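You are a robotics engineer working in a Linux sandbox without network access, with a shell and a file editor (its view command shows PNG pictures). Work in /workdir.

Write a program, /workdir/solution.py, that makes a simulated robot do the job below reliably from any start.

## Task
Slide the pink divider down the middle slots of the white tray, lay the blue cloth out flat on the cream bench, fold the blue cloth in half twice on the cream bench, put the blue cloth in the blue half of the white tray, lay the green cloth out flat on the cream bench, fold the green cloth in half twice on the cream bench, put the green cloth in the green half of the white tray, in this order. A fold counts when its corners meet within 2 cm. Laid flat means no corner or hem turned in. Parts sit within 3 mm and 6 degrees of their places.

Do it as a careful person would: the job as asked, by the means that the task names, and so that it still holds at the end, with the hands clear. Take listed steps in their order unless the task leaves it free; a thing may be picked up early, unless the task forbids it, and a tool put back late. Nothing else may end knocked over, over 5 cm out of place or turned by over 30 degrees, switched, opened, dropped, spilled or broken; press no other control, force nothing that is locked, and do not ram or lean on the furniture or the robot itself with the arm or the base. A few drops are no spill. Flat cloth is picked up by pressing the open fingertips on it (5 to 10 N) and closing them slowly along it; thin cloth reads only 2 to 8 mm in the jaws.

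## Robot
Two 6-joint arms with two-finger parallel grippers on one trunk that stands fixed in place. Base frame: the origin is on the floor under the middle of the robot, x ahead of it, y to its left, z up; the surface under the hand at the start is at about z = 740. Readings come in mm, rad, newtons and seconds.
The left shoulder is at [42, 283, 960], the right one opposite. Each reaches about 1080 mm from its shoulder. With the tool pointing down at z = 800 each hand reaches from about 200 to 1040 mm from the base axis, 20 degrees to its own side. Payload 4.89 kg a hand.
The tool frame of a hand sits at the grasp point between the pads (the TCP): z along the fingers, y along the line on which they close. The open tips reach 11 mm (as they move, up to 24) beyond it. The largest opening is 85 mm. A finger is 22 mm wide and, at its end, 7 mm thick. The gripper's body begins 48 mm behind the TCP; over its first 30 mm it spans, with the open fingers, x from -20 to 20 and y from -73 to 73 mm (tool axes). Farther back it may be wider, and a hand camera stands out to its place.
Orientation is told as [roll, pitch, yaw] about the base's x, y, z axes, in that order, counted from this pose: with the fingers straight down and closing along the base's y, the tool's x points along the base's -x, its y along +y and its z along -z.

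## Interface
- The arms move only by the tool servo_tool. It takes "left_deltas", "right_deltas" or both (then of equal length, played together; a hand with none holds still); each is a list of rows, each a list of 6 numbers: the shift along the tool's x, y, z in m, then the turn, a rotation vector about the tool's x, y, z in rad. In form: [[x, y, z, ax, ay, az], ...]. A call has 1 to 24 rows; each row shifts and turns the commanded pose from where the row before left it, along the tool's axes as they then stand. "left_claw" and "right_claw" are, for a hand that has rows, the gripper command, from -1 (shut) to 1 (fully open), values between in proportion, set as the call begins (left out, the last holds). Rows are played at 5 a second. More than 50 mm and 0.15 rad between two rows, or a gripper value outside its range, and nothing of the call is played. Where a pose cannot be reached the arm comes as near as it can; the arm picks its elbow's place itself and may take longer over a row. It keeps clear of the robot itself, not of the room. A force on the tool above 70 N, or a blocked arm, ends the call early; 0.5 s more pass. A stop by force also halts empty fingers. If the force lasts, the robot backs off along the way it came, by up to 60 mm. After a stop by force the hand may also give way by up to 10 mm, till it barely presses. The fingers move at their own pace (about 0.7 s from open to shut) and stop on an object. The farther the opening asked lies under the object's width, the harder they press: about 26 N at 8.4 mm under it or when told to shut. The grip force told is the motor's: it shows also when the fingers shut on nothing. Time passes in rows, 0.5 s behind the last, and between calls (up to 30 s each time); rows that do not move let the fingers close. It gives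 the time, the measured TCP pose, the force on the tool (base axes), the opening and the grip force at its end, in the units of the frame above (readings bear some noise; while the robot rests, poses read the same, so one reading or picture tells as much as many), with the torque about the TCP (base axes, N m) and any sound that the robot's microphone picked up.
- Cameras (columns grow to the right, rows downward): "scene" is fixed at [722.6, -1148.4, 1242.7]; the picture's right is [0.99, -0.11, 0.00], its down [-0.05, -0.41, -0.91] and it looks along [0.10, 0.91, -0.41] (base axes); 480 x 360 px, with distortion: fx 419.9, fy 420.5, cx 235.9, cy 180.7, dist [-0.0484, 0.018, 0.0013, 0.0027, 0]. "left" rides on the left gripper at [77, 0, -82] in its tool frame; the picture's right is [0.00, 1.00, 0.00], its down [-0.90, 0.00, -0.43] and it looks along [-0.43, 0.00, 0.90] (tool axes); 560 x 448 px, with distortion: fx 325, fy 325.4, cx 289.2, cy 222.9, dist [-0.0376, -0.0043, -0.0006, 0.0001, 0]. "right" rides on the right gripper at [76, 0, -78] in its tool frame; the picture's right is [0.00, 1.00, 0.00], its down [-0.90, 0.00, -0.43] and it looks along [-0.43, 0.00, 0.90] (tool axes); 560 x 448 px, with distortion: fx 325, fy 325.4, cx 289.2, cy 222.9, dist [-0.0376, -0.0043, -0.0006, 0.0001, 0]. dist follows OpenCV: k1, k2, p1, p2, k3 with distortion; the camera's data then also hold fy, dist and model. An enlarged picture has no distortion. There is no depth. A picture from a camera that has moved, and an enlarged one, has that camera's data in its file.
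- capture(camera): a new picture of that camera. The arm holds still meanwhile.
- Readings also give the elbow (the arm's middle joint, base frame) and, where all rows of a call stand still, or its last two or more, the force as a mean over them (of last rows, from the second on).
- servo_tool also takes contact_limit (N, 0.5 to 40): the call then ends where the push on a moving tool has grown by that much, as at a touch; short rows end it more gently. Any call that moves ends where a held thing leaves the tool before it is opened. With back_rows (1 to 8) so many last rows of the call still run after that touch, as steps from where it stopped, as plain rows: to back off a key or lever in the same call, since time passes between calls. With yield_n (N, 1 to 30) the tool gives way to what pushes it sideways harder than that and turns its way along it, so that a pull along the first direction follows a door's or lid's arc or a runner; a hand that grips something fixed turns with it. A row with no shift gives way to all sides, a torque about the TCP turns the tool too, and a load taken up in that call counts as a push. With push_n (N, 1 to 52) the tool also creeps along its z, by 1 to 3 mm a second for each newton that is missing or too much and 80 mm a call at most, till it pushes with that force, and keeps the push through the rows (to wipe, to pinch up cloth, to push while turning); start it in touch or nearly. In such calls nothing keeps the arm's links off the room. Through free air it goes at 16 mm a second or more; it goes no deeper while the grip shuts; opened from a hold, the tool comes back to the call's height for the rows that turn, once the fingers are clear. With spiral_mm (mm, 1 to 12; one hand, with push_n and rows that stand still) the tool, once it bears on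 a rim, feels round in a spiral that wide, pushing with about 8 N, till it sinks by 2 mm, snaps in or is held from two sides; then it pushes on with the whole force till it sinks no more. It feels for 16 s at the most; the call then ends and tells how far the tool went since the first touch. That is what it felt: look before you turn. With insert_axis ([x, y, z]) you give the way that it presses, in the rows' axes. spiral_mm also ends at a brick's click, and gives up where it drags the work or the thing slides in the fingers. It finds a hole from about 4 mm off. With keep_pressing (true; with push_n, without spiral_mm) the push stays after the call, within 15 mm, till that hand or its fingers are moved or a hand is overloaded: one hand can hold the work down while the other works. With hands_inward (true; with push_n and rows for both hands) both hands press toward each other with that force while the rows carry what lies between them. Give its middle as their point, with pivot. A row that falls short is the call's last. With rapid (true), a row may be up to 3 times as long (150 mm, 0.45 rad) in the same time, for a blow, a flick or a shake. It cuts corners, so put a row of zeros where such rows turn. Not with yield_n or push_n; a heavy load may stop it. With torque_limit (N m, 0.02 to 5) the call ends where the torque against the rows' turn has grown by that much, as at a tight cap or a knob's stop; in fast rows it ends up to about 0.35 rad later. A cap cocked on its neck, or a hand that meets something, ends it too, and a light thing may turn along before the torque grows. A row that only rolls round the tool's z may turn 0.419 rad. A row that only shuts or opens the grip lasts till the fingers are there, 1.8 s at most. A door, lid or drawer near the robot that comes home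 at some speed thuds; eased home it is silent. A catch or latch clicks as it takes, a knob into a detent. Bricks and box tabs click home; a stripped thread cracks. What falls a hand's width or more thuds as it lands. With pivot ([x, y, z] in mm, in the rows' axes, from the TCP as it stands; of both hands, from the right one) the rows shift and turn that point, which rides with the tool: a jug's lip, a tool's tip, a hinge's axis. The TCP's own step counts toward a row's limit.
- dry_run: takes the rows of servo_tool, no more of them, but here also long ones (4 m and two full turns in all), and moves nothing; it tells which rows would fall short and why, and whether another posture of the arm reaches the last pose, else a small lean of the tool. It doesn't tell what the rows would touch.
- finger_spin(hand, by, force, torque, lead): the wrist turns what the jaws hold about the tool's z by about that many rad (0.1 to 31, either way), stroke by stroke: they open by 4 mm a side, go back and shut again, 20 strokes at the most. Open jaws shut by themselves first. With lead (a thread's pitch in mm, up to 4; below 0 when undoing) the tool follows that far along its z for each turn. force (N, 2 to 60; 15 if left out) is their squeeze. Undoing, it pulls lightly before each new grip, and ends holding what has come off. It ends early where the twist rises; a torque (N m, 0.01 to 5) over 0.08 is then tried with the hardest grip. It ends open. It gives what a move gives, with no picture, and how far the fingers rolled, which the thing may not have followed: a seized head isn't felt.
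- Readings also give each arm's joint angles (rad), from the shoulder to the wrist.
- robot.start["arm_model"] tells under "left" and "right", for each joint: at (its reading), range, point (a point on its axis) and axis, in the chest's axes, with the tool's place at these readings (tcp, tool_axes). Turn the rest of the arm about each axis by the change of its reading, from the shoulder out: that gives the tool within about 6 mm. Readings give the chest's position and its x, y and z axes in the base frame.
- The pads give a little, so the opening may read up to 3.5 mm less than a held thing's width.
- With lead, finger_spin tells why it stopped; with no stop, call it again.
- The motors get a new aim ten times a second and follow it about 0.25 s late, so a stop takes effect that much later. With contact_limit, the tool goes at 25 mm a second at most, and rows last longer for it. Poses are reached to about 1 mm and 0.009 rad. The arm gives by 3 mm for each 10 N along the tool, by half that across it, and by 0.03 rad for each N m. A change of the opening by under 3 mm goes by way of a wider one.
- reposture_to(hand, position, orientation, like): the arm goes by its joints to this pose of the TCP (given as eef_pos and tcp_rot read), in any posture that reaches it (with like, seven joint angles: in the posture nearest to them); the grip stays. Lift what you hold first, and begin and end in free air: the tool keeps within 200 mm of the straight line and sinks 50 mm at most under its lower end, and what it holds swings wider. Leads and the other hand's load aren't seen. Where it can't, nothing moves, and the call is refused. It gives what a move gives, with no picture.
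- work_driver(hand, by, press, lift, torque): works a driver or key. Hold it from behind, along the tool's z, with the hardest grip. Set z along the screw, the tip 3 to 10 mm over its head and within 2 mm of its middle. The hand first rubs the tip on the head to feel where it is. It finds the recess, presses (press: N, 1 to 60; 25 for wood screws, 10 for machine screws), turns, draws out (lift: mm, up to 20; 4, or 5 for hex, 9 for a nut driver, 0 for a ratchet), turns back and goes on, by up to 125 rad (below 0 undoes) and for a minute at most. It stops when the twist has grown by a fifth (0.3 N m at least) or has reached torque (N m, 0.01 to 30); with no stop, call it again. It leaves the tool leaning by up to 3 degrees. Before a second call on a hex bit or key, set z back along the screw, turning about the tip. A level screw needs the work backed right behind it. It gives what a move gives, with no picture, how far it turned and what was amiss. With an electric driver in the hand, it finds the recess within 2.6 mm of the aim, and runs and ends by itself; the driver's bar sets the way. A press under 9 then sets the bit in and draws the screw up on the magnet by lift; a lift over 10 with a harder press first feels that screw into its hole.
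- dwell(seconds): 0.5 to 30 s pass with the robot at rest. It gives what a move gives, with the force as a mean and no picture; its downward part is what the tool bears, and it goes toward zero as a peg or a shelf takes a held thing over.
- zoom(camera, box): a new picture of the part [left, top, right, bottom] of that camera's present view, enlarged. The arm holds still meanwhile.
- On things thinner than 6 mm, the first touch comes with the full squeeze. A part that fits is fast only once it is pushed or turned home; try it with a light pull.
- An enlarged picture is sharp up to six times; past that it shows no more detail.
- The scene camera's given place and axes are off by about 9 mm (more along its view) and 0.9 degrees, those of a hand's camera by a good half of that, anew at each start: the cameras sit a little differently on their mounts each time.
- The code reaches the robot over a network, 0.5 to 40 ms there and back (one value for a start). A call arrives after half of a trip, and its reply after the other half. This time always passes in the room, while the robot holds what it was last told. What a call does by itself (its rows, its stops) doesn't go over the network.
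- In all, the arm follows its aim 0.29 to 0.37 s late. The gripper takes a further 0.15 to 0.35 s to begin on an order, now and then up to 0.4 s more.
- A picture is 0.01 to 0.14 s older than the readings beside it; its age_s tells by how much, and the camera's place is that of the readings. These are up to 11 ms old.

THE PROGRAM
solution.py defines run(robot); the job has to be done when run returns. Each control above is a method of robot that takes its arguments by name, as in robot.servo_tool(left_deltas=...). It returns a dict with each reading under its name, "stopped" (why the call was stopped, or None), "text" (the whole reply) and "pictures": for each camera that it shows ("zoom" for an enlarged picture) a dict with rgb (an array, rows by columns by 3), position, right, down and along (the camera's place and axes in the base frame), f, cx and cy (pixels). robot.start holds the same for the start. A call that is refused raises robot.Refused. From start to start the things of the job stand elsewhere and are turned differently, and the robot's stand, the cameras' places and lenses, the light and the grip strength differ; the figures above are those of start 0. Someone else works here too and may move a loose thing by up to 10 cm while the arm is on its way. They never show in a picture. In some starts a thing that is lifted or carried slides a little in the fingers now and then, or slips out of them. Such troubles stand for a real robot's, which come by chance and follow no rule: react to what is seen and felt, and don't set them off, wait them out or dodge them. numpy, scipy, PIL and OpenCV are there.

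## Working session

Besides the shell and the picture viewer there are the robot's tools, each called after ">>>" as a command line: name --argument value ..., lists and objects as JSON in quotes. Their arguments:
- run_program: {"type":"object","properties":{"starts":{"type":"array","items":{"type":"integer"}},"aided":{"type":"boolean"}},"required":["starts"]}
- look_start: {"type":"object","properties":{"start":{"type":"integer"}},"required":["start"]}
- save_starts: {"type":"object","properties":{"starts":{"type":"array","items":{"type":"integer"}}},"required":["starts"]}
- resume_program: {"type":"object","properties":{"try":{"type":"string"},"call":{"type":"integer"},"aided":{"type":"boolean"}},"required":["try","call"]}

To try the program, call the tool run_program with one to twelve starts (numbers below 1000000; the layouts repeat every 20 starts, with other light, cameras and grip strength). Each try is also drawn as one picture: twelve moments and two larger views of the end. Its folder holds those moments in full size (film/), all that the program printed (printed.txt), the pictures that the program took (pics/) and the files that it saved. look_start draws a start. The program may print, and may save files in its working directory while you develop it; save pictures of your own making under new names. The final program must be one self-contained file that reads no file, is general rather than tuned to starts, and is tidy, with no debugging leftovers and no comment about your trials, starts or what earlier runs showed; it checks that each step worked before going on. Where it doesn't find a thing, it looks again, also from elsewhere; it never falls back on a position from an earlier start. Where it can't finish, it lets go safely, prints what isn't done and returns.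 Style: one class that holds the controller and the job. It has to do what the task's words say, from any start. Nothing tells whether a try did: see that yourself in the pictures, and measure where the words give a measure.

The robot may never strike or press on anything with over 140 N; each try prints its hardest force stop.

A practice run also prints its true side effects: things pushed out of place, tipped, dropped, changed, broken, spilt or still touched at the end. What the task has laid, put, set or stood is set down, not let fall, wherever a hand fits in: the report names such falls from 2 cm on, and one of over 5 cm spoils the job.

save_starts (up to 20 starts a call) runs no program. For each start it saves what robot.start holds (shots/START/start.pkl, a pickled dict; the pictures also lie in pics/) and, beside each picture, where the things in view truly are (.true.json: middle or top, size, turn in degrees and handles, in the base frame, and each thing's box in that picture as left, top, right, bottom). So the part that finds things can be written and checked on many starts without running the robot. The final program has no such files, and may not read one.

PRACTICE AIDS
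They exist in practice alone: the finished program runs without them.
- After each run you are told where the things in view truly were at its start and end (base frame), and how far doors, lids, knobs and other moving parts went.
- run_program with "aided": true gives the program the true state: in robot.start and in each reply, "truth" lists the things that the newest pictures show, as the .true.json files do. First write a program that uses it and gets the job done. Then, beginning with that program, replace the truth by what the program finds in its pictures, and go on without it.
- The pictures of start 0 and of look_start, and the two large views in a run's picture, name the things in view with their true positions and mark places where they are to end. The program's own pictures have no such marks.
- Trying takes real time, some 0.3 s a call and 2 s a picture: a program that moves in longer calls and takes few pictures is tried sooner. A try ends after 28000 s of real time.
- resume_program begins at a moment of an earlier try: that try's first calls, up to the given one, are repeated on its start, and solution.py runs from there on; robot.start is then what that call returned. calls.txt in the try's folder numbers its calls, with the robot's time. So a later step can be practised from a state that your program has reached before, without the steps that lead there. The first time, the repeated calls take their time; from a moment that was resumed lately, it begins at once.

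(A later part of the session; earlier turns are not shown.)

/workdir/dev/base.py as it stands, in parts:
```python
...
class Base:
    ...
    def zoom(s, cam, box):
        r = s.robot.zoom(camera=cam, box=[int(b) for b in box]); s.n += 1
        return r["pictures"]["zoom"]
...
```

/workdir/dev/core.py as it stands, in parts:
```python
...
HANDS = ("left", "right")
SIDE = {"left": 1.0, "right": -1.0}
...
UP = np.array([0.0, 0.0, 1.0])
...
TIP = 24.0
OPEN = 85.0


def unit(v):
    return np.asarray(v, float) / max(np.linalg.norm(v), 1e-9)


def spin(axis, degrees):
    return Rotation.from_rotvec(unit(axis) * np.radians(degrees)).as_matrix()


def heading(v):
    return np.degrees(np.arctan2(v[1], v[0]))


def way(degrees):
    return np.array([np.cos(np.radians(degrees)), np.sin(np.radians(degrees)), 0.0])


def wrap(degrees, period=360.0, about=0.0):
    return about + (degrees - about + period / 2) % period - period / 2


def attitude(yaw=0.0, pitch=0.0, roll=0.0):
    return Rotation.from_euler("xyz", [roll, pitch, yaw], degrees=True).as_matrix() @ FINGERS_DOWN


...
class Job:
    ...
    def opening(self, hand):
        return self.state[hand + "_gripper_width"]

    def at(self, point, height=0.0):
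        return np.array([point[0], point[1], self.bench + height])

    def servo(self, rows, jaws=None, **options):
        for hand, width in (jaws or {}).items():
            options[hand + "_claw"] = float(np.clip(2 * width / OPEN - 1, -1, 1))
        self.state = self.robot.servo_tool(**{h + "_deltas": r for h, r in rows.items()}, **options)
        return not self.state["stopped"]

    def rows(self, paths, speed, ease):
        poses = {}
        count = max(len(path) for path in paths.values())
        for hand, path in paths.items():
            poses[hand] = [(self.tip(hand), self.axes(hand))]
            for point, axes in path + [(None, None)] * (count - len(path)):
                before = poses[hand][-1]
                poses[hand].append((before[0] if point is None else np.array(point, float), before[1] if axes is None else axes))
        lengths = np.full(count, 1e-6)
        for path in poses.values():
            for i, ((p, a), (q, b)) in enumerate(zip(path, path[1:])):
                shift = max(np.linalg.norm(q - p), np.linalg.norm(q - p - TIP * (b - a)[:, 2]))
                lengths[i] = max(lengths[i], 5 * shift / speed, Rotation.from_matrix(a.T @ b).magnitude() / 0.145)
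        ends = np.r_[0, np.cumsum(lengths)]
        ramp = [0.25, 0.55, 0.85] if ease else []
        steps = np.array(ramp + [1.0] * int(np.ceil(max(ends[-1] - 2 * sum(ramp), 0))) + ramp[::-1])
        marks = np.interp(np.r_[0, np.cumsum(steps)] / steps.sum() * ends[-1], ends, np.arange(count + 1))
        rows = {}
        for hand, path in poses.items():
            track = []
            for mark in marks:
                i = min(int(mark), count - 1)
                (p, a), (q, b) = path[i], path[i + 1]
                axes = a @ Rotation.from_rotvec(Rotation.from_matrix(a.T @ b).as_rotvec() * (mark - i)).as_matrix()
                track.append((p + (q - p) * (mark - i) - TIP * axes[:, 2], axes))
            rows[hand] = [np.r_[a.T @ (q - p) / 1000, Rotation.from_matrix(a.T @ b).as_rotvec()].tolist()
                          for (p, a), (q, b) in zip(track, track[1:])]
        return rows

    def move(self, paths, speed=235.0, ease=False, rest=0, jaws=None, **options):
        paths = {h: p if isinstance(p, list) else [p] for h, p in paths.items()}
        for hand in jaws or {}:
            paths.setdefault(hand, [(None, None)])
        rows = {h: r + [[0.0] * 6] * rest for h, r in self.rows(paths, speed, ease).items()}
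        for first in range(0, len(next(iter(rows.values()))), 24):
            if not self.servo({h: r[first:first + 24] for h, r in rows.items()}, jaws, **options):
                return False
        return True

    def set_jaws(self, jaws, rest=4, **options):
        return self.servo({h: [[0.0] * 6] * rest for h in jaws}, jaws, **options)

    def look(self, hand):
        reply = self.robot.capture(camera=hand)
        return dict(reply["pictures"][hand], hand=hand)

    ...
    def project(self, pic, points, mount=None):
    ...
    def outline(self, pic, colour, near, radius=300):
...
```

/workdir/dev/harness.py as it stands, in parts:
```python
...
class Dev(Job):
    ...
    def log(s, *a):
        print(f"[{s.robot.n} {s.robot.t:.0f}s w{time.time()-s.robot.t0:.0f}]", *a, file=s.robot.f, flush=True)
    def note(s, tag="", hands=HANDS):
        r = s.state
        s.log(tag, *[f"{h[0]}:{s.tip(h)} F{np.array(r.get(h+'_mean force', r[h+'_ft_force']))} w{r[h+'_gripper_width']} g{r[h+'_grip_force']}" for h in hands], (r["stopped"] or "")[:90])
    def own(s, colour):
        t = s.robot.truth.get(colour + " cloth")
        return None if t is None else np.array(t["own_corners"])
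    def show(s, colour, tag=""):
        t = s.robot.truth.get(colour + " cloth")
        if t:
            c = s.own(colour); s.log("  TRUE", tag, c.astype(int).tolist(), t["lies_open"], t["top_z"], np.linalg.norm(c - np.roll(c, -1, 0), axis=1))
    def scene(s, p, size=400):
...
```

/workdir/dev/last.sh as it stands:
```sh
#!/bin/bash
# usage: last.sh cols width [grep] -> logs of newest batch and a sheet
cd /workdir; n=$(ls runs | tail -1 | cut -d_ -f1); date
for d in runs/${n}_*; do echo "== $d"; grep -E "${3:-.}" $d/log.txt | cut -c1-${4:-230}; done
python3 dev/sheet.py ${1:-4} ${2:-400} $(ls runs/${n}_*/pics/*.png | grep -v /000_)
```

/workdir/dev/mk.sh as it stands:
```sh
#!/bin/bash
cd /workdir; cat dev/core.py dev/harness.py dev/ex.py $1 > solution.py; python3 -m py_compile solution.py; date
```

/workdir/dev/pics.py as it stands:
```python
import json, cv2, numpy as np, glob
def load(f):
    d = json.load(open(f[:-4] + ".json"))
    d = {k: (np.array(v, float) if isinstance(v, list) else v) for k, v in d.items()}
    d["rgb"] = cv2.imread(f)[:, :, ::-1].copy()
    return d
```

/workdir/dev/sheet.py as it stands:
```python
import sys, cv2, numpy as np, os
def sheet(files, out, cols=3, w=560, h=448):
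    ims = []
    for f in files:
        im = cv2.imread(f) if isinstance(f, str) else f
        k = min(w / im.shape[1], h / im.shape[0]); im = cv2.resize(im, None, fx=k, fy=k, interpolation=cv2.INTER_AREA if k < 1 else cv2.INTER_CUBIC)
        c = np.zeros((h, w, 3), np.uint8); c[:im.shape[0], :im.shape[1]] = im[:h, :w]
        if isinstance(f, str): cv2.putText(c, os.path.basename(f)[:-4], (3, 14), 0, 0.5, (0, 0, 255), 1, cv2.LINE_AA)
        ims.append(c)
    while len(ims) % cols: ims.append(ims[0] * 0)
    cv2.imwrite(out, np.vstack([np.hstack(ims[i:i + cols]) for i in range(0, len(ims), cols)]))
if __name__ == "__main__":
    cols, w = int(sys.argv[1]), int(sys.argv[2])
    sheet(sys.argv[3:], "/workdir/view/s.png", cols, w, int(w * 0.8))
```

>>> run_program --starts '[4]' --aided true

```text
start 4: the program ran to its end; ended at 8 s after 7 calls; force stops 0; side effects: none; picture: runs/006_start4/film.png
truly, at the start (base frame, mm): pink divider middle [907.0, -119.0, 769.0], turned -115.0 degrees; blue cloth middle [591.0, 192.0, 758.0], its own corners [[541.0, 290.0, 742.0], [538.0, 196.0, 741.0], [584.0, 94.0, 741.0], [669.0, 233.0, 742.0]], 31% lying open; cream bench top [768.0, -76.0, 740.0], turned -90.0 degrees; blue half of the white tray top [582.0, -386.0, 743.0], turned -90.0 degrees; green cloth middle [808.0, 245.0, 755.0], its own corners [[793.0, 214.0, 745.0], [809.0, 119.0, 741.0], [855.0, 172.0, 741.0], [855.0, 357.0, 741.0]], 37% lying open; green half of the white tray top [774.0, -386.0, 743.0], turned -90.0 degrees; white cloth tray middle [678.0, -386.0, 758.0], turned -90.0 degrees
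truly, at the end (base frame, mm): pink divider middle [907.0, -119.0, 769.0], turned -115.0 degrees; blue cloth middle [591.0, 192.0, 758.0], its own corners [[541.0, 290.0, 742.0], [538.0, 196.0, 741.0], [584.0, 94.0, 741.0], [669.0, 233.0, 742.0]], 31% lying open; cream bench top [768.0, -76.0, 740.0], turned -90.0 degrees; blue half of the white tray top [582.0, -386.0, 743.0], turned -90.0 degrees; green cloth middle [808.0, 245.0, 755.0], its own corners [[793.0, 214.0, 745.0], [809.0, 119.0, 741.0], [855.0, 172.0, 741.0], [855.0, 357.0, 741.0]], 37% lying open; green half of the white tray top [774.0, -386.0, 743.0], turned -90.0 degrees; white cloth tray middle [678.0, -386.0, 758.0], turned -90.0 degrees; wooden stand middle [907.0, -119.0, 749.0], turned -115.0 degrees; orange club t-shirt middle [671.0, 648.0, 785.0], its own corners (two of the hem, then the upper outer ends) [[630.0, 577.0, 742.0], [656.0, 616.0, 741.0], [789.0, 590.0, 745.0], [702.0, 583.0, 744.0]], the middle of its top edge [697.0, 646.0, 841.0], 14% lying open
```

```bash
cd /workdir/dev; python3 -c "
from pics import *; from core import *; from sheet import sheet
J=Job.__new__(Job); J.mount={}
ims=[]
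for f in sorted(glob.glob('../runs/006_start4/pics/*zoom.png')):
    p=dict(load(f),hand='scene'); im=(255*(p['rgb'][:,:,::-1]/255.)**0.6).astype(np.uint8).copy()
    for x in range(-150,151,50):
        for z in range(0,351,50):
            u=J.project(p,np.array([750.+x,-450,830+z])).astype(int); cv2.circle(im,tuple(map(int,u)),2,(0,0,255),-1)
    ims.append(im)
sheet(ims,'../view/s.png',4,480,400)"
```

```text
(no output)
```

View /workdir/view/s.png

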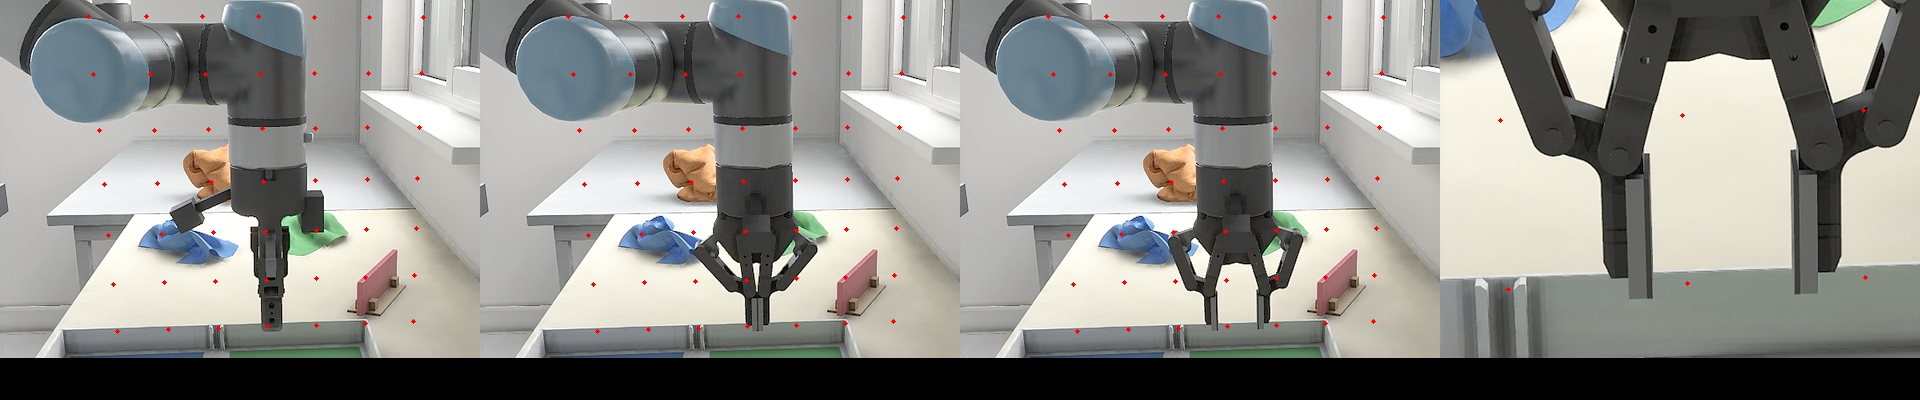

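```bash
cd /workdir; python3 - <<'EOF'
s=open('dev/core.py').read()
s=s.replace('''OPEN = 85.0
''','''OPEN = 85.0
ARM_BASE = np.array([60.0, 420.0, 960.0])
UPPER_ARM, FOREARM, WRIST_ASIDE, WRIST_LINK, WRIST_TO_TIP = 425.0, 392.0, 127.0, 100.0, 266.0
HAND_BALLS = np.array([[0, 10, -12, 14], [0, -10, -12, 14], [0, 18, -40, 21], [0, -18, -40, 21], [0, 40, -65, 22],
                       [0, -40, -65, 22], [0, 50, -88, 22], [0, -50, -88, 22], [0, 0, -85, 30], [0, 0, -130, 42],
                       [0, 0, -170, 42], [0, 0, -210, 45], [0, 0, -250, 48], [0, 0, -290, 48], [80, 0, -116, 25],
                       [-42, 0, -122, 24]], float)
''')
s=s.replace('''    def servo(self,''','''    def pose(self, hand):
        return self.tip(hand), self.axes(hand)

    def arm(self, hand, pose):
        """Reach to spare (mm), roll of the last joint (degrees) and balls that cover the arm at this pose."""
        tip, axes = pose
        base = ARM_BASE * [1, SIDE[hand], 1]
        wrist = tip - WRIST_TO_TIP * axes[:, 2]
        radius = max(np.linalg.norm((wrist - base)[:2]), WRIST_ASIDE)
        ahead = way(heading(wrist - base) + SIDE[hand] * np.degrees(np.arcsin(WRIST_ASIDE / radius)))
        across = np.cross(UP, ahead)
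        link = unit(np.cross(axes[:, 2], across))
        knee = wrist - WRIST_LINK * link
        end = knee + SIDE[hand] * WRIST_ASIDE * across
        span = np.linalg.norm(end - base)
        along = (end - base) / span
        foot = (UPPER_ARM ** 2 - FOREARM ** 2 + span ** 2) / (2 * span)
        elbow = base + foot * along + np.sqrt(max(UPPER_ARM ** 2 - foot ** 2, 0)) * np.cross(along, across)
        centres = np.vstack([np.linspace(wrist, knee - 20 * link, 4), np.linspace(knee, end, 4)[1:], np.linspace(end, elbow, 8)[1:]])
        balls = np.vstack([np.c_[tip + HAND_BALLS[:, :3] @ axes.T, HAND_BALLS[:, 3]], np.c_[centres, np.full(len(centres), 52.0)]])
        roll = np.degrees(np.arctan2(-link @ axes[:, 1], -link @ axes[:, 0]))
        return min(UPPER_ARM + FOREARM - span, radius - 250), roll, balls

    def clearance(self, poses):
        a, b = (self.arm(h, poses.get(h) or self.pose(h))[2] for h in HANDS)
        return (np.linalg.norm(a[:, None, :3] - b[:, :3], axis=2) - a[:, None, 3] - b[:, 3]).min()

    def reaches(self, hand, pose, spare=10.0):
        margin, roll, _ = self.arm(hand, pose)
        return margin > spare and abs(roll) < 165

    def servo(self,''')
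s=s.replace('''    def rows(self, paths, speed, ease):''','''    def tracks(self, paths, speed=235.0, ease=False):''')
s=s.replace('''        rows = {}
        for hand, path in poses.items():
            track = []
''','''        tracks = {hand: [] for hand in poses}
        for hand, path in poses.items():
''')
a=s.index("                track.append((p + (q - p)"); b=s.index("    def move(")
s=s[:a]+'''                tracks[hand].append((p + (q - p) * (mark - i), axes))
        return tracks

    def fault(self, tracks):
        steps = [dict(zip(tracks, poses)) for poses in zip(*tracks.values())]
        gaps = [self.clearance(poses) for poses in steps]
        if min(gaps) < min(4.0, gaps[0] - 2):
            return "the hands would meet"
        for hand, track in tracks.items():
            margins, rolls = np.array([self.arm(hand, pose)[:2] for pose in track]).T
            if margins.min() < min(2.0, margins[0] - 2) or np.abs(np.unwrap(rolls, period=360)).max() > max(172, abs(rolls[0]) + 1):
                return f"the {hand} hand cannot reach"
        return None

'''+s[b:]
s=s.replace('''        rows = {h: r + [[0.0] * 6] * rest for h, r in self.rows(paths, speed, ease).items()}
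''','''        tracks = self.tracks(paths, speed, ease)
        fault = self.fault(tracks)
        if fault:
            raise RuntimeError(fault)
        rows = {hand: [np.r_[a.T @ (q - p - TIP * (b - a)[:, 2]) / 1000, Rotation.from_matrix(a.T @ b).as_rotvec()].tolist()
                       for (p, a), (q, b) in zip(track, track[1:])] + [[0.0] * 6] * rest for hand, track in tracks.items()}
''')
open('dev/core.py','w').write(s)
EOF
cd dev; python3 -c "
from core import *; from rec import rec
J=Job.__new__(Job)
np.set_printoptions(precision=0,suppress=True)
for n,name,kw,r,p in rec('../runs/005_start16')[:20:2]:
    if name=='servo_tool':
        J.state=r
        for h in HANDS:
            m,roll,b=J.arm(h,J.pose(h)); print(n,h,round(m),round(roll),round(np.degrees(r[h+'_joint angles'][6])),r[h+'_joint angles'][3],b[-1,:3],r[h+'_elbow'])
"
cd ..; cat > dev/ex.py <<'EOF'
class Ex(Dev):
    def over(s, hand, p, h=400, yaw=0, pitch=10, more={}, **kw):
        R = attitude(yaw, pitch)
        cam = s.at(p, h) - way(yaw) * h * np.tan(np.radians(25.4 - pitch - 13))
        s.move({hand: (cam - R @ np.array([77, 0, -80 - TIP]), R), **more}, rest=1, **kw)
        return s.look(hand)
    def inward(s, pic, colour, c):
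        ring = s.outline(pic, colour, c); i = np.argmin(np.linalg.norm(ring - c[:2], axis=1)); n = len(ring)
        ks = range(i - 8, i + 9)
        i = min(ks, key=lambda k: np.linalg.norm(ring[(k + 10) % n] - ring[(k - 10) % n])) % n
        d = unit(unit(ring[(i + 22) % n] - ring[i]) + unit(ring[(i - 22) % n] - ring[i]))
        return np.r_[d, 0]
    def pinch(s, spots, gap=22, force=7, mode="push", high=70):
        s.move({h: [(s.at(p, high), R), (s.at(p, 9), R)] for h, (p, R) in spots.items()}, jaws={h: gap for h in spots})
        drop = 57 - np.sqrt(57 ** 2 - max(gap / 2 - 6, 0) ** 2)
        if mode == "push":
            s.move({h: (s.at(p, 1 - drop), R) for h, (p, R) in spots.items()}, speed=25)
            s.set_jaws({h: 0 for h in spots}, rest=3, push_n=force)
        else:
            s.move({h: (s.at(p, 1 - 0.3 * force - drop), R) for h, (p, R) in spots.items()}, speed=25)
            s.set_jaws({h: 0 for h in spots}, rest=4)
        s.note("pinch", spots)
EOF
cat > dev/e4.py <<'EOF'
def run(robot):
    s = Ex(robot); v = [16, 3, 6, 18].index(s.no)
    col = "blue"
    c = s.own(col)
    pic = s.over("left", c.mean(0)); d = s.inward(pic, col, c[3]); d2 = s.inward(pic, col, c[2])
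    gap = (28, 36, 28, 36)[v]; mode = "push" if v < 2 else "plain"
    s.pinch({"left": (c[3] + d * (gap / 2 + 12), attitude(heading(d) + 90))}, gap, mode=mode)
    s.move({"left": (s.tip("left") + [0, 70, 40], attitude(0, 0, -25))})
    c = s.own(col)
    pic = s.over("right", c[2] - [0, 100, 0], 300); d = s.inward(pic, col, c[2]); s.log(heading(d))
    s.pinch({"right": (c[2] + d * (gap / 2 + 12), attitude(heading(d) - 90))}, gap, mode=mode); s.look("right")
    L = 190
    RL, RR = spin([0, 1, 0], -25) @ attitude(45), spin([0, 1, 0], -25) @ attitude(-45)
    s.move({"left": [(s.tip("left") + [-50, -100, 180], None), ([750, -50 + L / 2, 1040], RL)], "right": [(s.tip("right") + [-50, -100, 180], None), ([750, -50 - L / 2, 1040], RR)]}, ease=True, rest=2, jaws={h: 0 for h in HANDS}); s.note("up"); s.show(col)
    s.move({h: (s.tip(h) + [0, 40 * SIDE[h], 0], None) for h in HANDS}, speed=12, contact_limit=2.0)
    s.note(f"pull {np.linalg.norm(s.tip('left')-s.tip('right')):.0f}")
    s.set_jaws({h: 0 for h in HANDS}); s.note("still")
    s.show(col); s.scene([750, -50, 920], 400)
    H = 260
    y = {h: s.tip(h)[1] - SIDE[h] * 2 for h in HANDS}
    s.move({h: [([750, y[h], 740 + H], None), ([660, y[h], 740 + H * .6], None), ([560, y[h], 740 + 60], attitude(45 * SIDE[h])), ([495, y[h], 740 + 6], None)] for h in HANDS}, speed=150, ease=True); s.show(col, "laid")
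    s.scene([550, -50, 780], 300)
    s.set_jaws({h: 40 for h in HANDS}); s.look("left")
    s.move({h: (s.at(s.tip(h), 80), None) for h in HANDS})
    s.over("right", [610, -50], more={"left": ([500, 300, 1000], attitude())}); s.show(col, "end")
EOF
dev/mk.sh dev/e4.py
```

```text
5 left 297 -21 -22 1.768 [ 314.  386. 1299.] [311.1, 378.5, 1297.4]
5 right 287 4 -4 1.737 [ 126. -424. 1380.] [123.2, -418.6, 1381.3]
11 left 333 7 6 1.881 [ 273.  397. 1327.] [270.7, 391.4, 1329.9]
11 right 18 -5 5 0.433 [ 367. -274. 1215.] [365.1, -268.8, 1218.2]
13 left 320 -3 -4 1.953 [ 271.  431. 1329.] [271.1, 426.7, 1328.9]
13 right 18 -5 5 0.429 [ 368. -274. 1214.] [363.8, -270.1, 1218.9]
15 left 321 -3 -4 1.953 [ 271.  431. 1328.] [271.1, 426.7, 1328.9]
15 right 286 -76 75 1.733 [ 291. -296. 1294.] [288.0, -296.1, 1292.5]
19 left 51 -53 -53 0.721 [ 332.  320. 1271.] [329.0, 318.3, 1273.0]
19 right 76 49 -50 0.88 [ 309. -336. 1294.] [305.8, -332.2, 1294.3]
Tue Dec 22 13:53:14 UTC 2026
```

>>> run_program --starts '[16,3,6,18]' --aided true

```text
start 16: the program ran to its end; ended at 40 s after 23 calls; force stops 0; side effects: none; picture: runs/007_start16/film.png
truly, at the start (base frame, mm): pink divider middle [868.0, -56.0, 769.0], turned -105.0 degrees; blue cloth middle [591.0, 192.0, 758.0], its own corners [[541.0, 290.0, 742.0], [538.0, 196.0, 741.0], [584.0, 94.0, 741.0], [669.0, 233.0, 742.0]], 31% lying open; cream bench top [768.0, -76.0, 740.0], turned -90.0 degrees; blue half of the white tray top [582.0, -386.0, 743.0], turned -90.0 degrees; green cloth middle [808.0, 245.0, 755.0], its own corners [[793.0, 214.0, 745.0], [809.0, 119.0, 741.0], [855.0, 172.0, 741.0], [855.0, 357.0, 741.0]], 37% lying open; green half of the white tray top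 [774.0, -386.0, 743.0], turned -90.0 degrees; white cloth tray middle [678.0, -386.0, 758.0], turned -90.0 degrees
truly, at the end (base frame, mm): pink divider middle [868.0, -56.0, 769.0], turned -105.0 degrees; blue cloth middle [628.0, 57.0, 755.0], its own corners [[603.0, 14.0, 750.0], [662.0, 10.0, 741.0], [722.0, 122.0, 741.0], [481.0, 84.0, 741.0]], 34% lying open; cream bench top [768.0, -76.0, 740.0], turned -90.0 degrees; blue half of the white tray top [582.0, -386.0, 743.0], turned -90.0 degrees; green cloth middle [808.0, 245.0, 755.0], its own corners [[793.0, 214.0, 745.0], [809.0, 119.0, 741.0], [855.0, 172.0, 741.0], [855.0, 357.0, 741.0]], 37% lying open; green half of the white tray top [774.0, -386.0, 743.0], turned -90.0 degrees; wooden stand middle [868.0, -56.0, 749.0], turned -105.0 degrees

start 3: the program ran to its end; ended at 39 s after 23 calls; force stops 0; side effects: none; picture: runs/007_start3/film.png
truly, at the start (base frame, mm): pink divider middle [910.0, -86.0, 769.0], turned -82.0 degrees; blue cloth middle [591.0, 192.0, 758.0], its own corners [[541.0, 290.0, 742.0], [538.0, 196.0, 741.0], [584.0, 94.0, 741.0], [669.0, 233.0, 742.0]], 31% lying open; cream bench top [768.0, -76.0, 740.0], turned -90.0 degrees; blue half of the white tray top [582.0, -386.0, 743.0], turned -90.0 degrees; green cloth middle [808.0, 245.0, 755.0], its own corners [[793.0, 214.0, 745.0], [809.0, 119.0, 741.0], [855.0, 172.0, 741.0], [855.0, 357.0, 741.0]], 37% lying open; green half of the white tray top [774.0, -386.0, 743.0], turned -90.0 degrees; white cloth tray middle [678.0, -386.0, 758.0], turned -90.0 degrees; wooden stand middle [910.0, -86.0, 749.0], turned -82.0 degrees; orange club t-shirt middle [671.0, 648.0,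 785.0], its own corners (two of the hem, then the upper outer ends) [[630.0, 577.0, 742.0], [656.0, 616.0, 741.0], [789.0, 590.0, 745.0], [702.0, 583.0, 744.0]], the middle of its top edge [697.0, 646.0, 841.0], 14% lying open
truly, at the end (base frame, mm): pink divider middle [910.0, -86.0, 769.0], turned -82.0 degrees; blue cloth middle [640.0, 65.0, 751.0], its own corners [[641.0, 51.0, 743.0], [705.0, 32.0, 741.0], [655.0, 173.0, 741.0], [481.0, 95.0, 741.0]], 51% lying open; cream bench top [768.0, -76.0, 740.0], turned -90.0 degrees; blue half of the white tray top [582.0, -386.0, 743.0], turned -90.0 degrees; green cloth middle [808.0, 245.0, 755.0], its own corners [[793.0, 214.0, 745.0], [809.0, 119.0, 741.0], [855.0, 172.0, 741.0], [855.0, 357.0, 741.0]], 37% lying open; green half of the white tray top [774.0, -386.0, 743.0], turned -90.0 degrees; wooden stand middle [910.0, -86.0, 749.0], turned -82.0 degrees; white cloth tray middle [678.0, -386.0, 758.0], turned -90.0 degrees

start 6: the program ran to its end; ended at 44 s after 23 calls; force stops 0; side effects: none; picture: runs/007_start6/film.png
truly, at the start (base frame, mm): pink divider middle [834.0, 20.0, 769.0], turned -71.0 degrees; blue cloth middle [591.0, 192.0, 758.0], its own corners [[541.0, 290.0, 742.0], [538.0, 196.0, 741.0], [584.0, 94.0, 741.0], [669.0, 233.0, 742.0]], 31% lying open; cream bench top [768.0, -76.0, 740.0], turned -90.0 degrees; blue half of the white tray top [582.0, -386.0, 743.0], turned -90.0 degrees; green cloth middle [808.0, 245.0, 755.0], its own corners [[793.0, 214.0, 745.0], [809.0, 119.0, 741.0], [855.0, 172.0, 741.0], [855.0, 357.0, 741.0]], 37% lying open; green half of the white tray top [774.0, -386.0, 743.0], turned -90.0 degrees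; white cloth tray middle [678.0, -386.0, 758.0], turned -90.0 degrees; wooden stand middle [834.0, 20.0, 749.0], turned -71.0 degrees
truly, at the end (base frame, mm): pink divider middle [834.0, 20.0, 769.0], turned -71.0 degrees; blue cloth middle [630.0, 60.0, 753.0], its own corners [[620.0, 46.0, 755.0], [629.0, 35.0, 741.0], [721.0, 114.0, 741.0], [484.0, 89.0, 741.0]], 33% lying open; cream bench top [768.0, -76.0, 740.0], turned -90.0 degrees; blue half of the white tray top [582.0, -386.0, 743.0], turned -90.0 degrees; green cloth middle [808.0, 245.0, 755.0], its own corners [[793.0, 214.0, 745.0], [809.0, 119.0, 741.0], [855.0, 172.0, 741.0], [855.0, 357.0, 741.0]], 37% lying open; green half of the white tray top [774.0, -386.0, 743.0], turned -90.0 degrees; wooden stand middle [834.0, 20.0, 749.0], turned -71.0 degrees; white cloth tray middle [678.0, -386.0, 758.0], turned -90.0 degrees

start 18: the program ran to its end; ended at 35 s after 23 calls; force stops 0; side effects: none; picture: runs/007_start18/film.png
truly, at the start (base frame, mm): pink divider middle [857.0, 8.0, 769.0], turned -75.0 degrees; blue cloth middle [591.0, 192.0, 758.0], its own corners [[541.0, 289.0, 742.0], [538.0, 195.0, 741.0], [585.0, 93.0, 741.0], [669.0, 233.0, 742.0]], 31% lying open; cream bench top [768.0, -76.0, 740.0], turned -90.0 degrees; blue half of the white tray top [582.0, -386.0, 743.0], turned -90.0 degrees; green cloth middle [808.0, 244.0, 755.0], its own corners [[793.0, 214.0, 745.0], [809.0, 119.0, 741.0], [855.0, 172.0, 741.0], [855.0, 356.0, 741.0]], 37% lying open; green half of the white tray top [774.0, -386.0, 743.0], turned -90.0 degrees; white cloth tray middle [678.0, -386.0, 758.0], turned -90.0 degrees; wooden stand middle [857.0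, 8.0, 749.0], turned -75.0 degrees
truly, at the end (base frame, mm): pink divider middle [857.0, 8.0, 769.0], turned -75.0 degrees; blue cloth middle [630.0, 69.0, 752.0], its own corners [[574.0, 40.0, 742.0], [787.0, 53.0, 745.0], [687.0, 149.0, 742.0], [476.0, 78.0, 741.0]], 39% lying open; cream bench top [768.0, -76.0, 740.0], turned -90.0 degrees; blue half of the white tray top [582.0, -386.0, 743.0], turned -90.0 degrees; green cloth middle [808.0, 244.0, 755.0], its own corners [[793.0, 214.0, 745.0], [809.0, 119.0, 741.0], [855.0, 172.0, 741.0], [855.0, 356.0, 741.0]], 37% lying open; green half of the white tray top [774.0, -386.0, 743.0], turned -90.0 degrees; wooden stand middle [857.0, 8.0, 749.0], turned -75.0 degrees
```

```bash
cd /workdir; dev/last.sh 7 280
```

```text
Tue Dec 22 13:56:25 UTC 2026
== runs/007_start16
[5 10s w22] pinch l:[657.3 210.3 741.1] F[-0.7 -0.   6.7] w1.7 g9.1 
[8 15s w37] 59.19683104893924
[11 21s w55] pinch r:[628.8 106.9 741. ] F[ 0.1 -0.1  6.9] w0.3 g33.9 
[13 24s w68] up l:[ 749.7   46.2 1041.5] F[ 0.1  0.2 -0.1] w1.7 g9.4 r:[ 750.7 -144.6 1035.6] F[ 0.1 -0.4  0.1] w0.3 g34.0 
[13 24s w68]   TRUE  [[727, -3, 817], [723, 18, 741], [754, 87, 791], [734, 49, 1032]] 0.17 1046.0 [ 78.9  90.7 244.8 221.3]
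[14 29s w78] pull 273 l:[ 750.5   86.9 1040.3] F[ 0.6 -0.5  0.2] w1.7 g10.1 r:[ 749.5 -186.1 1035.9] F[ 0.8 -0.1 -0.3] w0.3 g34.2 
[15 30s w81] still l:[ 750.4   86.9 1040.4] F[ 0.  -0.2 -0.2] w1.7 g9.3 r:[ 749.4 -186.1 1035.8] F[-0.1 -0.2  0.1] w0.3 g34.1 
[15 30s w81]   TRUE  [[727, 33, 816], [729, 27, 741], [744, 122, 790], [735, 90, 1030]] 0.18 1045.0 [ 75.3 107.9 242.3 221.6]
[17 34s w98]   TRUE laid [[599, 16, 751], [662, 10, 741], [722, 120, 741], [478, 85, 741]] 0.33 778.0 [ 64.1 125.3 246.5 139.6]
[23 40s w113]   TRUE end [[603, 14, 750], [662, 10, 741], [722, 122, 741], [481, 84, 741]] 0.34 778.0 [ 59.8 127.1 244.  140.9]
== runs/007_start18
[5 7s w16] pinch l:[654.3 204.8 741.2] F[ 0.  -0.6  6.2] w1.9 g24.0 
[8 11s w31] 75.24034898360539
[11 17s w49] pinch r:[660.3 126.3 741.1] F[0.6 0.1 5.5] w0.0 g21.7 
[13 20s w63] up l:[ 749.8   44.8 1038.6] F[-0.1  0.1 -0.4] w1.9 g23.9 r:[ 748.8 -145.8 1037.9] F[-0.2 -0.3 -0.3] w0.0 g21.6 
[13 20s w63]   TRUE  [[752, 11, 809], [792, 66, 741], [761, 94, 836], [748, 51, 1021]] 0.17 1052.0 [ 96.2 103.8 190.4 215.8]
[14 24s w76] pull 271 l:[ 749.8   86.  1038.4] F[ 0.3 -0.1  0.7] w1.9 g23.9 r:[ 748.6 -185.4 1038. ] F[-0.2  0.1  0.1] w0.0 g21.4 
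[15 26s w79] still l:[ 749.8   86.1 1038.4] F[-0.2 -0.  -0.3] w1.9 g23.5 r:[ 748.6 -185.5 1038. ] F[-0.   0.1  0.1] w0.0 g21.5 
[15 26s w79]   TRUE  [[762, 56, 811], [796, 93, 741], [755, 136, 836], [748, 93, 1021]] 0.17 1052.0 [ 86.2 112.  190.1 213.7]
[17 30s w97]   TRUE laid [[572, 41, 741], [787, 53, 744], [686, 149, 741], [483, 93, 741]] 0.38 777.0 [215.4 139.4 210.6 103.1]
[23 35s w113]   TRUE end [[574, 40, 742], [787, 53, 745], [687, 149, 742], [476, 78, 741]] 0.39 775.0 [213.4 138.7 222.6 105.1]
== runs/007_start3
[5 7s w14] pinch l:[655.6 207.1 741.4] F[-1.  -0.   6.6] w1.7 g35.5 
[8 11s w29] 66.04166830323014
[11 20s w60] pinch r:[647.4 123.3 741.1] F[ 0.1 -0.3  6.8] w0.0 g13.1 
[13 24s w76] up l:[ 750.1   44.2 1037.2] F[ 0.2 -0.1 -0.3] w1.7 g35.7 r:[ 749.7 -143.  1036.8] F[ 0.1 -0.1 -0. ] w0.0 g13.3 
[13 24s w76]   TRUE  [[687, 7, 804], [779, 22, 743], [710, 75, 843], [754, 52, 1030]] 0.19 1055.0 [111.4 132.6 193.5 240. ]
[14 28s w86] pull 270 l:[ 749.9   85.1 1037.1] F[ 0.  -0.3 -0.8] w1.7 g36.1 r:[ 751.2 -184.8 1038.2] F[ 0.8 -0.7 -0.7] w0.0 g13.4 
[15 29s w91] still l:[ 749.9   85.2 1037.1] F[ 0.   0.1 -0.2] w1.7 g36.3 r:[ 751.2 -184.7 1038.3] F[ 0.1 -0.2 -0.1] w0.0 g13.8 
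[15 29s w91]   TRUE  [[684, 48, 804], [779, 47, 742], [710, 140, 843], [754, 93, 1030]] 0.19 1055.0 [113.4 153.7 197.8 240.8]
[17 33s w107]   TRUE laid [[641, 51, 742], [705, 32, 741], [655, 173, 741], [494, 93, 741]] 0.49 777.0 [ 66.8 149.6 179.8 152.9]
[23 38s w117]   TRUE end [[641, 51, 743], [705, 32, 741], [655, 173, 741], [481, 95, 741]] 0.51 777.0 [ 66.8 149.6 190.7 166. ]
== runs/007_start6
[5 11s w26] pinch l:[657.1 209.3 741.3] F[-0.3  0.1  6.1] w2.0 g5.7 
[8 15s w41] 58.89654775342207
[11 25s w66] pinch r:[629.9 107.3 741. ] F[-0.2  0.4  7.9] w0.1 g0.1 
[13 29s w79] up l:[ 749.6   43.6 1039. ] F[-0.2  0.3  0. ] w2.0 g5.3 r:[ 751.9 -142.4 1037.3] F[ 0.  -0.1 -0.2] w0.1 g0.1 
[13 29s w79]   TRUE  [[724, -4, 815], [689, 18, 741], [741, 79, 789], [732, 46, 1029]] 0.16 1044.0 [ 84.8  93.4 242.4 219.9]
[14 34s w91] pull 268 l:[ 750.2   84.8 1039. ] F[ 0.4  0.  -0.7] w2.0 g5.6 r:[ 751.6 -182.9 1037.5] F[0.1 0.1 0. ] w0.1 g0.1 
[15 35s w95] still l:[ 750.2   84.8 1039. ] F[-0.1 -0.1 -0.1] w2.0 g5.0 r:[ 751.6 -182.9 1037.5] F[ 0.1  0.  -0.1] w0.1 g0.2 
[15 35s w95]   TRUE  [[720, 37, 816], [692, 23, 741], [743, 125, 790], [733, 87, 1029]] 0.18 1044.0 [ 81.3 124.1 242.2 219.2]
[17 39s w115]   TRUE laid [[616, 45, 754], [628, 35, 741], [719, 113, 741], [478, 87, 741]] 0.32 779.0 [ 20.3 119.9 242.4 144.8]
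[23 44s w129]   TRUE end [[620, 46, 755], [629, 35, 741], [721, 114, 741], [484, 89, 741]] 0.33 778.0 [ 19.9 121.3 238.3 143.3]
```

View /workdir/view/s.png

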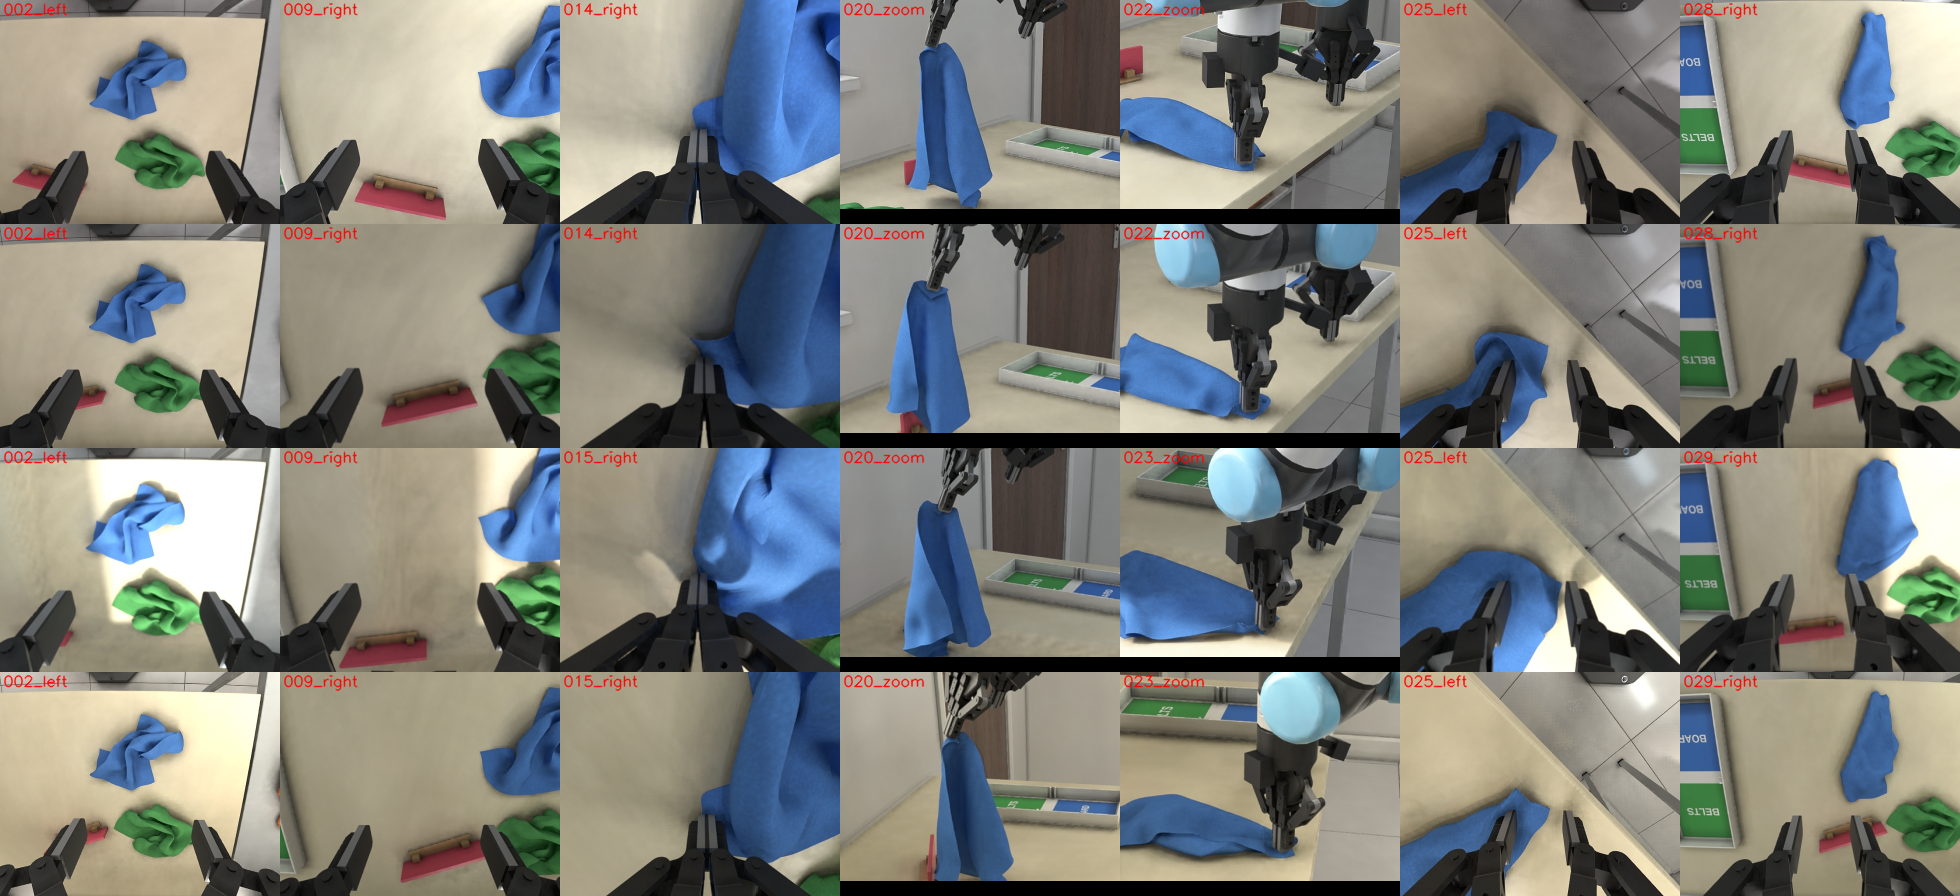

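```bash
cd /workdir; cat >> dev/ex.py <<'EOF'
    def grab(s, hand, col, k, d, about):
        for gap in (30, 40, 50, 60, 70):
            c = s.own(col)
            s.pinch({hand: (c[k] + d * (gap / 2 + 14), attitude(wrap(heading(d) + 90, 180, about)))}, gap, high=50); s.log("gap", gap)
            if s.opening(hand) > 1: return
            s.move({hand: (s.at(s.tip(hand), 40), None)})
    def flat_blue(s):
        col = "blue"; c = s.own(col)
        pic = s.over("left", c.mean(0)); d = s.inward(pic, col, c[3]); d2 = s.inward(pic, col, c[2])
        p = c[2] + d2 * 9; R = attitude(heading(d2) - 90)
        s.move({"left": ([600, 350, 900], attitude()), "right": (s.at(p, 60), R)}, jaws={"right": 0})
        s.move({"right": (s.at(p, 8), R)}); s.move({"right": (s.at(p, -0.5), R)}, speed=25); s.move({"right": (s.at(p - d2 * 40 - [0, 50, 0], -0.5), R)}, speed=80); s.note("drag", ["right"])
        s.move({"right": (s.at(s.tip("right"), 40), R)}); c = s.own(col)
        pic = s.over("right", c[2], 260, yaw=-20); d2 = s.inward(pic, col, c[2])
        s.grab("right", col, 2, d2, -30)
        s.move({"right": (s.tip("right") + [0, -20, 30], attitude(-20, 0, 20))}); c = s.own(col)
        pic = s.over("left", c[3] + [0, 30, 0], 260); d = s.inward(pic, col, c[3])
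        s.grab("left", col, 3, d, 10)
        L = 190
        RL, RR = spin([0, 1, 0], -25) @ attitude(45), spin([0, 1, 0], -25) @ attitude(-45)
        s.move({"left": [(s.tip("left") + [-20, -80, 180], None), ([750, -50 + L / 2, 1040], RL)], "right": [(s.tip("right") + [0, -60, 180], None), ([750, -50 - L / 2, 1040], RR)]}, ease=True, rest=2); s.note("up"); s.show(col)
        s.move({h: (s.tip(h) + [0, 40 * SIDE[h], 0], None) for h in HANDS}, speed=12, contact_limit=2.0)
        s.note(f"pull {np.linalg.norm(s.tip('left')-s.tip('right')):.0f}")
        s.set_jaws({h: 0 for h in HANDS}); s.note("still")
        s.show(col); s.scene([750, -50, 920], 400)
        H = 260
        y = {h: s.tip(h)[1] - SIDE[h] * 2 for h in HANDS}
        s.move({h: [([750, y[h], 740 + H], None), ([660, y[h], 740 + H * .6], None), ([560, y[h], 740 + 60], attitude(45 * SIDE[h])), ([500, y[h], 740 + 6], None)] for h in HANDS}, speed=150, ease=True); s.show(col, "laid")
        s.scene([550, -50, 780], 300)
        s.set_jaws({h: 35 for h in HANDS}); s.look("left")
        s.move({h: (s.at(s.tip(h), 80), None) for h in HANDS})
        s.over("right", [610, -50], more={"left": ([500, 300, 1000], attitude())}); s.show(col, "end")
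EOF
cat > dev/e4.py <<'EOF'
def run(robot):
    s = Ex(robot); s.flat_blue()
EOF
dev/mk.sh dev/e4.py
```

```text
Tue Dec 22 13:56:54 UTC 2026
```

>>> run_program --starts '[16,18]' --aided true

```text
start 16: the program ran to its end; ended at 50 s after 29 calls; force stops 0; side effects: none; picture: runs/008_start16/film.png
truly, at the start (base frame, mm): pink divider middle [868.0, -56.0, 769.0], turned -105.0 degrees; blue cloth middle [591.0, 192.0, 758.0], its own corners [[541.0, 290.0, 742.0], [538.0, 196.0, 741.0], [584.0, 94.0, 741.0], [669.0, 233.0, 742.0]], 31% lying open; cream bench top [768.0, -76.0, 740.0], turned -90.0 degrees; blue half of the white tray top [582.0, -386.0, 743.0], turned -90.0 degrees; green cloth middle [808.0, 245.0, 755.0], its own corners [[793.0, 214.0, 745.0], [809.0, 119.0, 741.0], [855.0, 172.0, 741.0], [855.0, 357.0, 741.0]], 37% lying open; green half of the white tray top [774.0, -386.0, 743.0], turned -90.0 degrees; white cloth tray middle [678.0, -386.0, 758.0], turned -90.0 degrees
truly, at the end (base frame, mm): pink divider middle [868.0, -56.0, 769.0], turned -105.0 degrees; blue cloth middle [628.0, 71.0, 750.0], its own corners [[573.0, 121.0, 741.0], [779.0, 15.0, 741.0], [689.0, 87.0, 741.0], [486.0, 98.0, 741.0]], 36% lying open; cream bench top [768.0, -76.0, 740.0], turned -90.0 degrees; blue half of the white tray top [582.0, -386.0, 743.0], turned -90.0 degrees; green cloth middle [808.0, 245.0, 755.0], its own corners [[793.0, 214.0, 745.0], [809.0, 119.0, 741.0], [855.0, 172.0, 741.0], [855.0, 357.0, 741.0]], 37% lying open; green half of the white tray top [774.0, -386.0, 743.0], turned -90.0 degrees; wooden stand middle [868.0, -56.0, 749.0], turned -105.0 degrees; white cloth tray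 middle [678.0, -386.0, 758.0], turned -90.0 degrees

start 18: the program crashed; ended at 30 s after 18 calls; force stops 0; side effects: blue wiper is still touched; picture: runs/008_start18/film.png
truly, at the start (base frame, mm): pink divider middle [857.0, 8.0, 769.0], turned -75.0 degrees; blue cloth middle [591.0, 192.0, 758.0], its own corners [[541.0, 289.0, 742.0], [538.0, 195.0, 741.0], [585.0, 93.0, 741.0], [669.0, 233.0, 742.0]], 31% lying open; cream bench top [768.0, -76.0, 740.0], turned -90.0 degrees; blue half of the white tray top [582.0, -386.0, 743.0], turned -90.0 degrees; green cloth middle [808.0, 244.0, 755.0], its own corners [[793.0, 214.0, 745.0], [809.0, 119.0, 741.0], [855.0, 172.0, 741.0], [855.0, 356.0, 741.0]], 37% lying open; green half of the white tray top [774.0, -386.0, 743.0], turned -90.0 degrees; white cloth tray middle [678.0, -386.0, 758.0], turned -90.0 degrees; wooden stand middle [857.0, 8.0, 749.0], turned -75.0 degrees
truly, at the end (base frame, mm): pink divider middle [857.0, 8.0, 769.0], turned -75.0 degrees; blue cloth middle [576.0, 135.0, 755.0], its own corners [[547.0, 254.0, 748.0], [541.0, 180.0, 744.0], [579.0, -6.0, 762.0], [665.0, 137.0, 740.0]], 34% lying open; cream bench top [768.0, -76.0, 740.0], turned -90.0 degrees; blue half of the white tray top [582.0, -386.0, 743.0], turned -90.0 degrees; green cloth middle [808.0, 244.0, 755.0], its own corners [[793.0, 214.0, 745.0], [809.0, 119.0, 741.0], [855.0, 172.0, 741.0], [855.0, 356.0, 741.0]], 37% lying open; wooden stand middle [857.0, 8.0, 749.0], turned -75.0 degrees; white cloth tray middle [678.0, -386.0, 758.0], turned -90.0 degrees
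Traceback (most recent call last):
  File "solution.py", line 297, in run
    s = Ex(robot); s.flat_blue()
                   ~~~~~~~~~~~^^
  File "solution.py", line 284, in flat_blue
    s.move({"left": [(s.tip("left") + [-20, -80, 180], None), ([750, -50 + L / 2, 1040], RL)], "right": [(s.tip("right") + [0, -60, 180], None), ([750, -50 - L / 2, 1040], RR)]}, ease=True, rest=2); s.note("up"); s.show(col)
    ~~~~~~^^^^^^^^^^^^^^^^^^^^^^^^^^^^^^^^^^^^^^^^^^^^^^^^^^^^^^^^^^^^^^^^^^^^^^^^^^^^^^^^^^^^^^^^^^^^^^^^^^^^^^^^^^^^^^^^^^^^^^^^^^^^^^^^^^^^^^^^^^^^^^^^^^^^^^^^^^^^^^^^^^^^^^^^^^^^^^^^^^^^^^^^^^^
  File "solution.py", line 155, in move
    raise RuntimeError(fault)
RuntimeError: the hands would meet
```

```bash
cd /workdir; dev/last.sh 7 280
```

```text
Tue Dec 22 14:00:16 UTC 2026
== runs/008_start16
[6 10s w17] drag r:[558.3  29.9 741.1] F[0.5 1.9 9.8] w0.0 g31.9 
[12 22s w52] pinch r:[576.6  44.5 742.4] F[0.2 0.8 6.8] w1.6 g3.4 
[12 22s w52] gap 30
[18 30s w79] pinch l:[659.4 145.7 741.4] F[ 1.6 -0.8  7.8] w1.9 g41.8 stopped in row 2 (right hand): the held thing left the tool; the commanded pose is now the
[18 30s w79] gap 30
[19 35s w93] up l:[ 749.3   44.4 1039.6] F[-0.1  0.  -0.3] w1.9 g41.2 r:[ 750.8 -145.1 1039.5] F[ 0.2 -0.5  0.3] w0.7 g0.1 
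[19 35s w93]   TRUE  [[702, -17, 812], [790, 46, 741], [797, 92, 838], [745, 56, 1021]] 0.17 1049.0 [129.4 107.6 193.6 225.5]
[20 39s w102] pull 271 l:[ 749.9   85.4 1039.3] F[ 0.1 -0.1 -0.9] w1.9 g42.3 r:[ 748.9 -185.9 1039.2] F[-0.4  1.  -0.3] w0.7 g0.1 
[21 41s w105] still l:[ 750.    85.5 1039.3] F[ 0.  -0.1 -0.3] w1.9 g41.8 r:[ 748.9 -185.9 1039.2] F[ 0.1 -0.1  0. ] w0.7 g0.1 
[21 41s w105]   TRUE  [[697, 25, 812], [788, 63, 741], [803, 133, 836], [746, 97, 1021]] 0.18 1049.0 [121.5 119.  196.9 226.4]
[23 45s w121]   TRUE laid [[573, 121, 741], [779, 15, 741], [689, 87, 741], [486, 99, 741]] 0.36 783.0 [231.7 115.3 203.4  89.7]
[29 50s w135]   TRUE end [[573, 121, 741], [779, 15, 741], [689, 87, 741], [486, 98, 741]] 0.36 779.0 [231.7 115.3 203.3  90. ]
== runs/008_start18
[6 8s w14] drag r:[559.8  28.6 741.2] F[0.6 0.7 7.1] w0.0 g20.1 
[12 20s w44] pinch r:[576.4  42.3 741.8] F[0.6 1.  6.6] w3.1 g6.6 
[12 20s w44] gap 30
[18 30s w77] pinch l:[651.  130.2 741.2] F[ 0.6 -0.8  6.8] w1.9 g27.0 
[18 30s w77] gap 30
```

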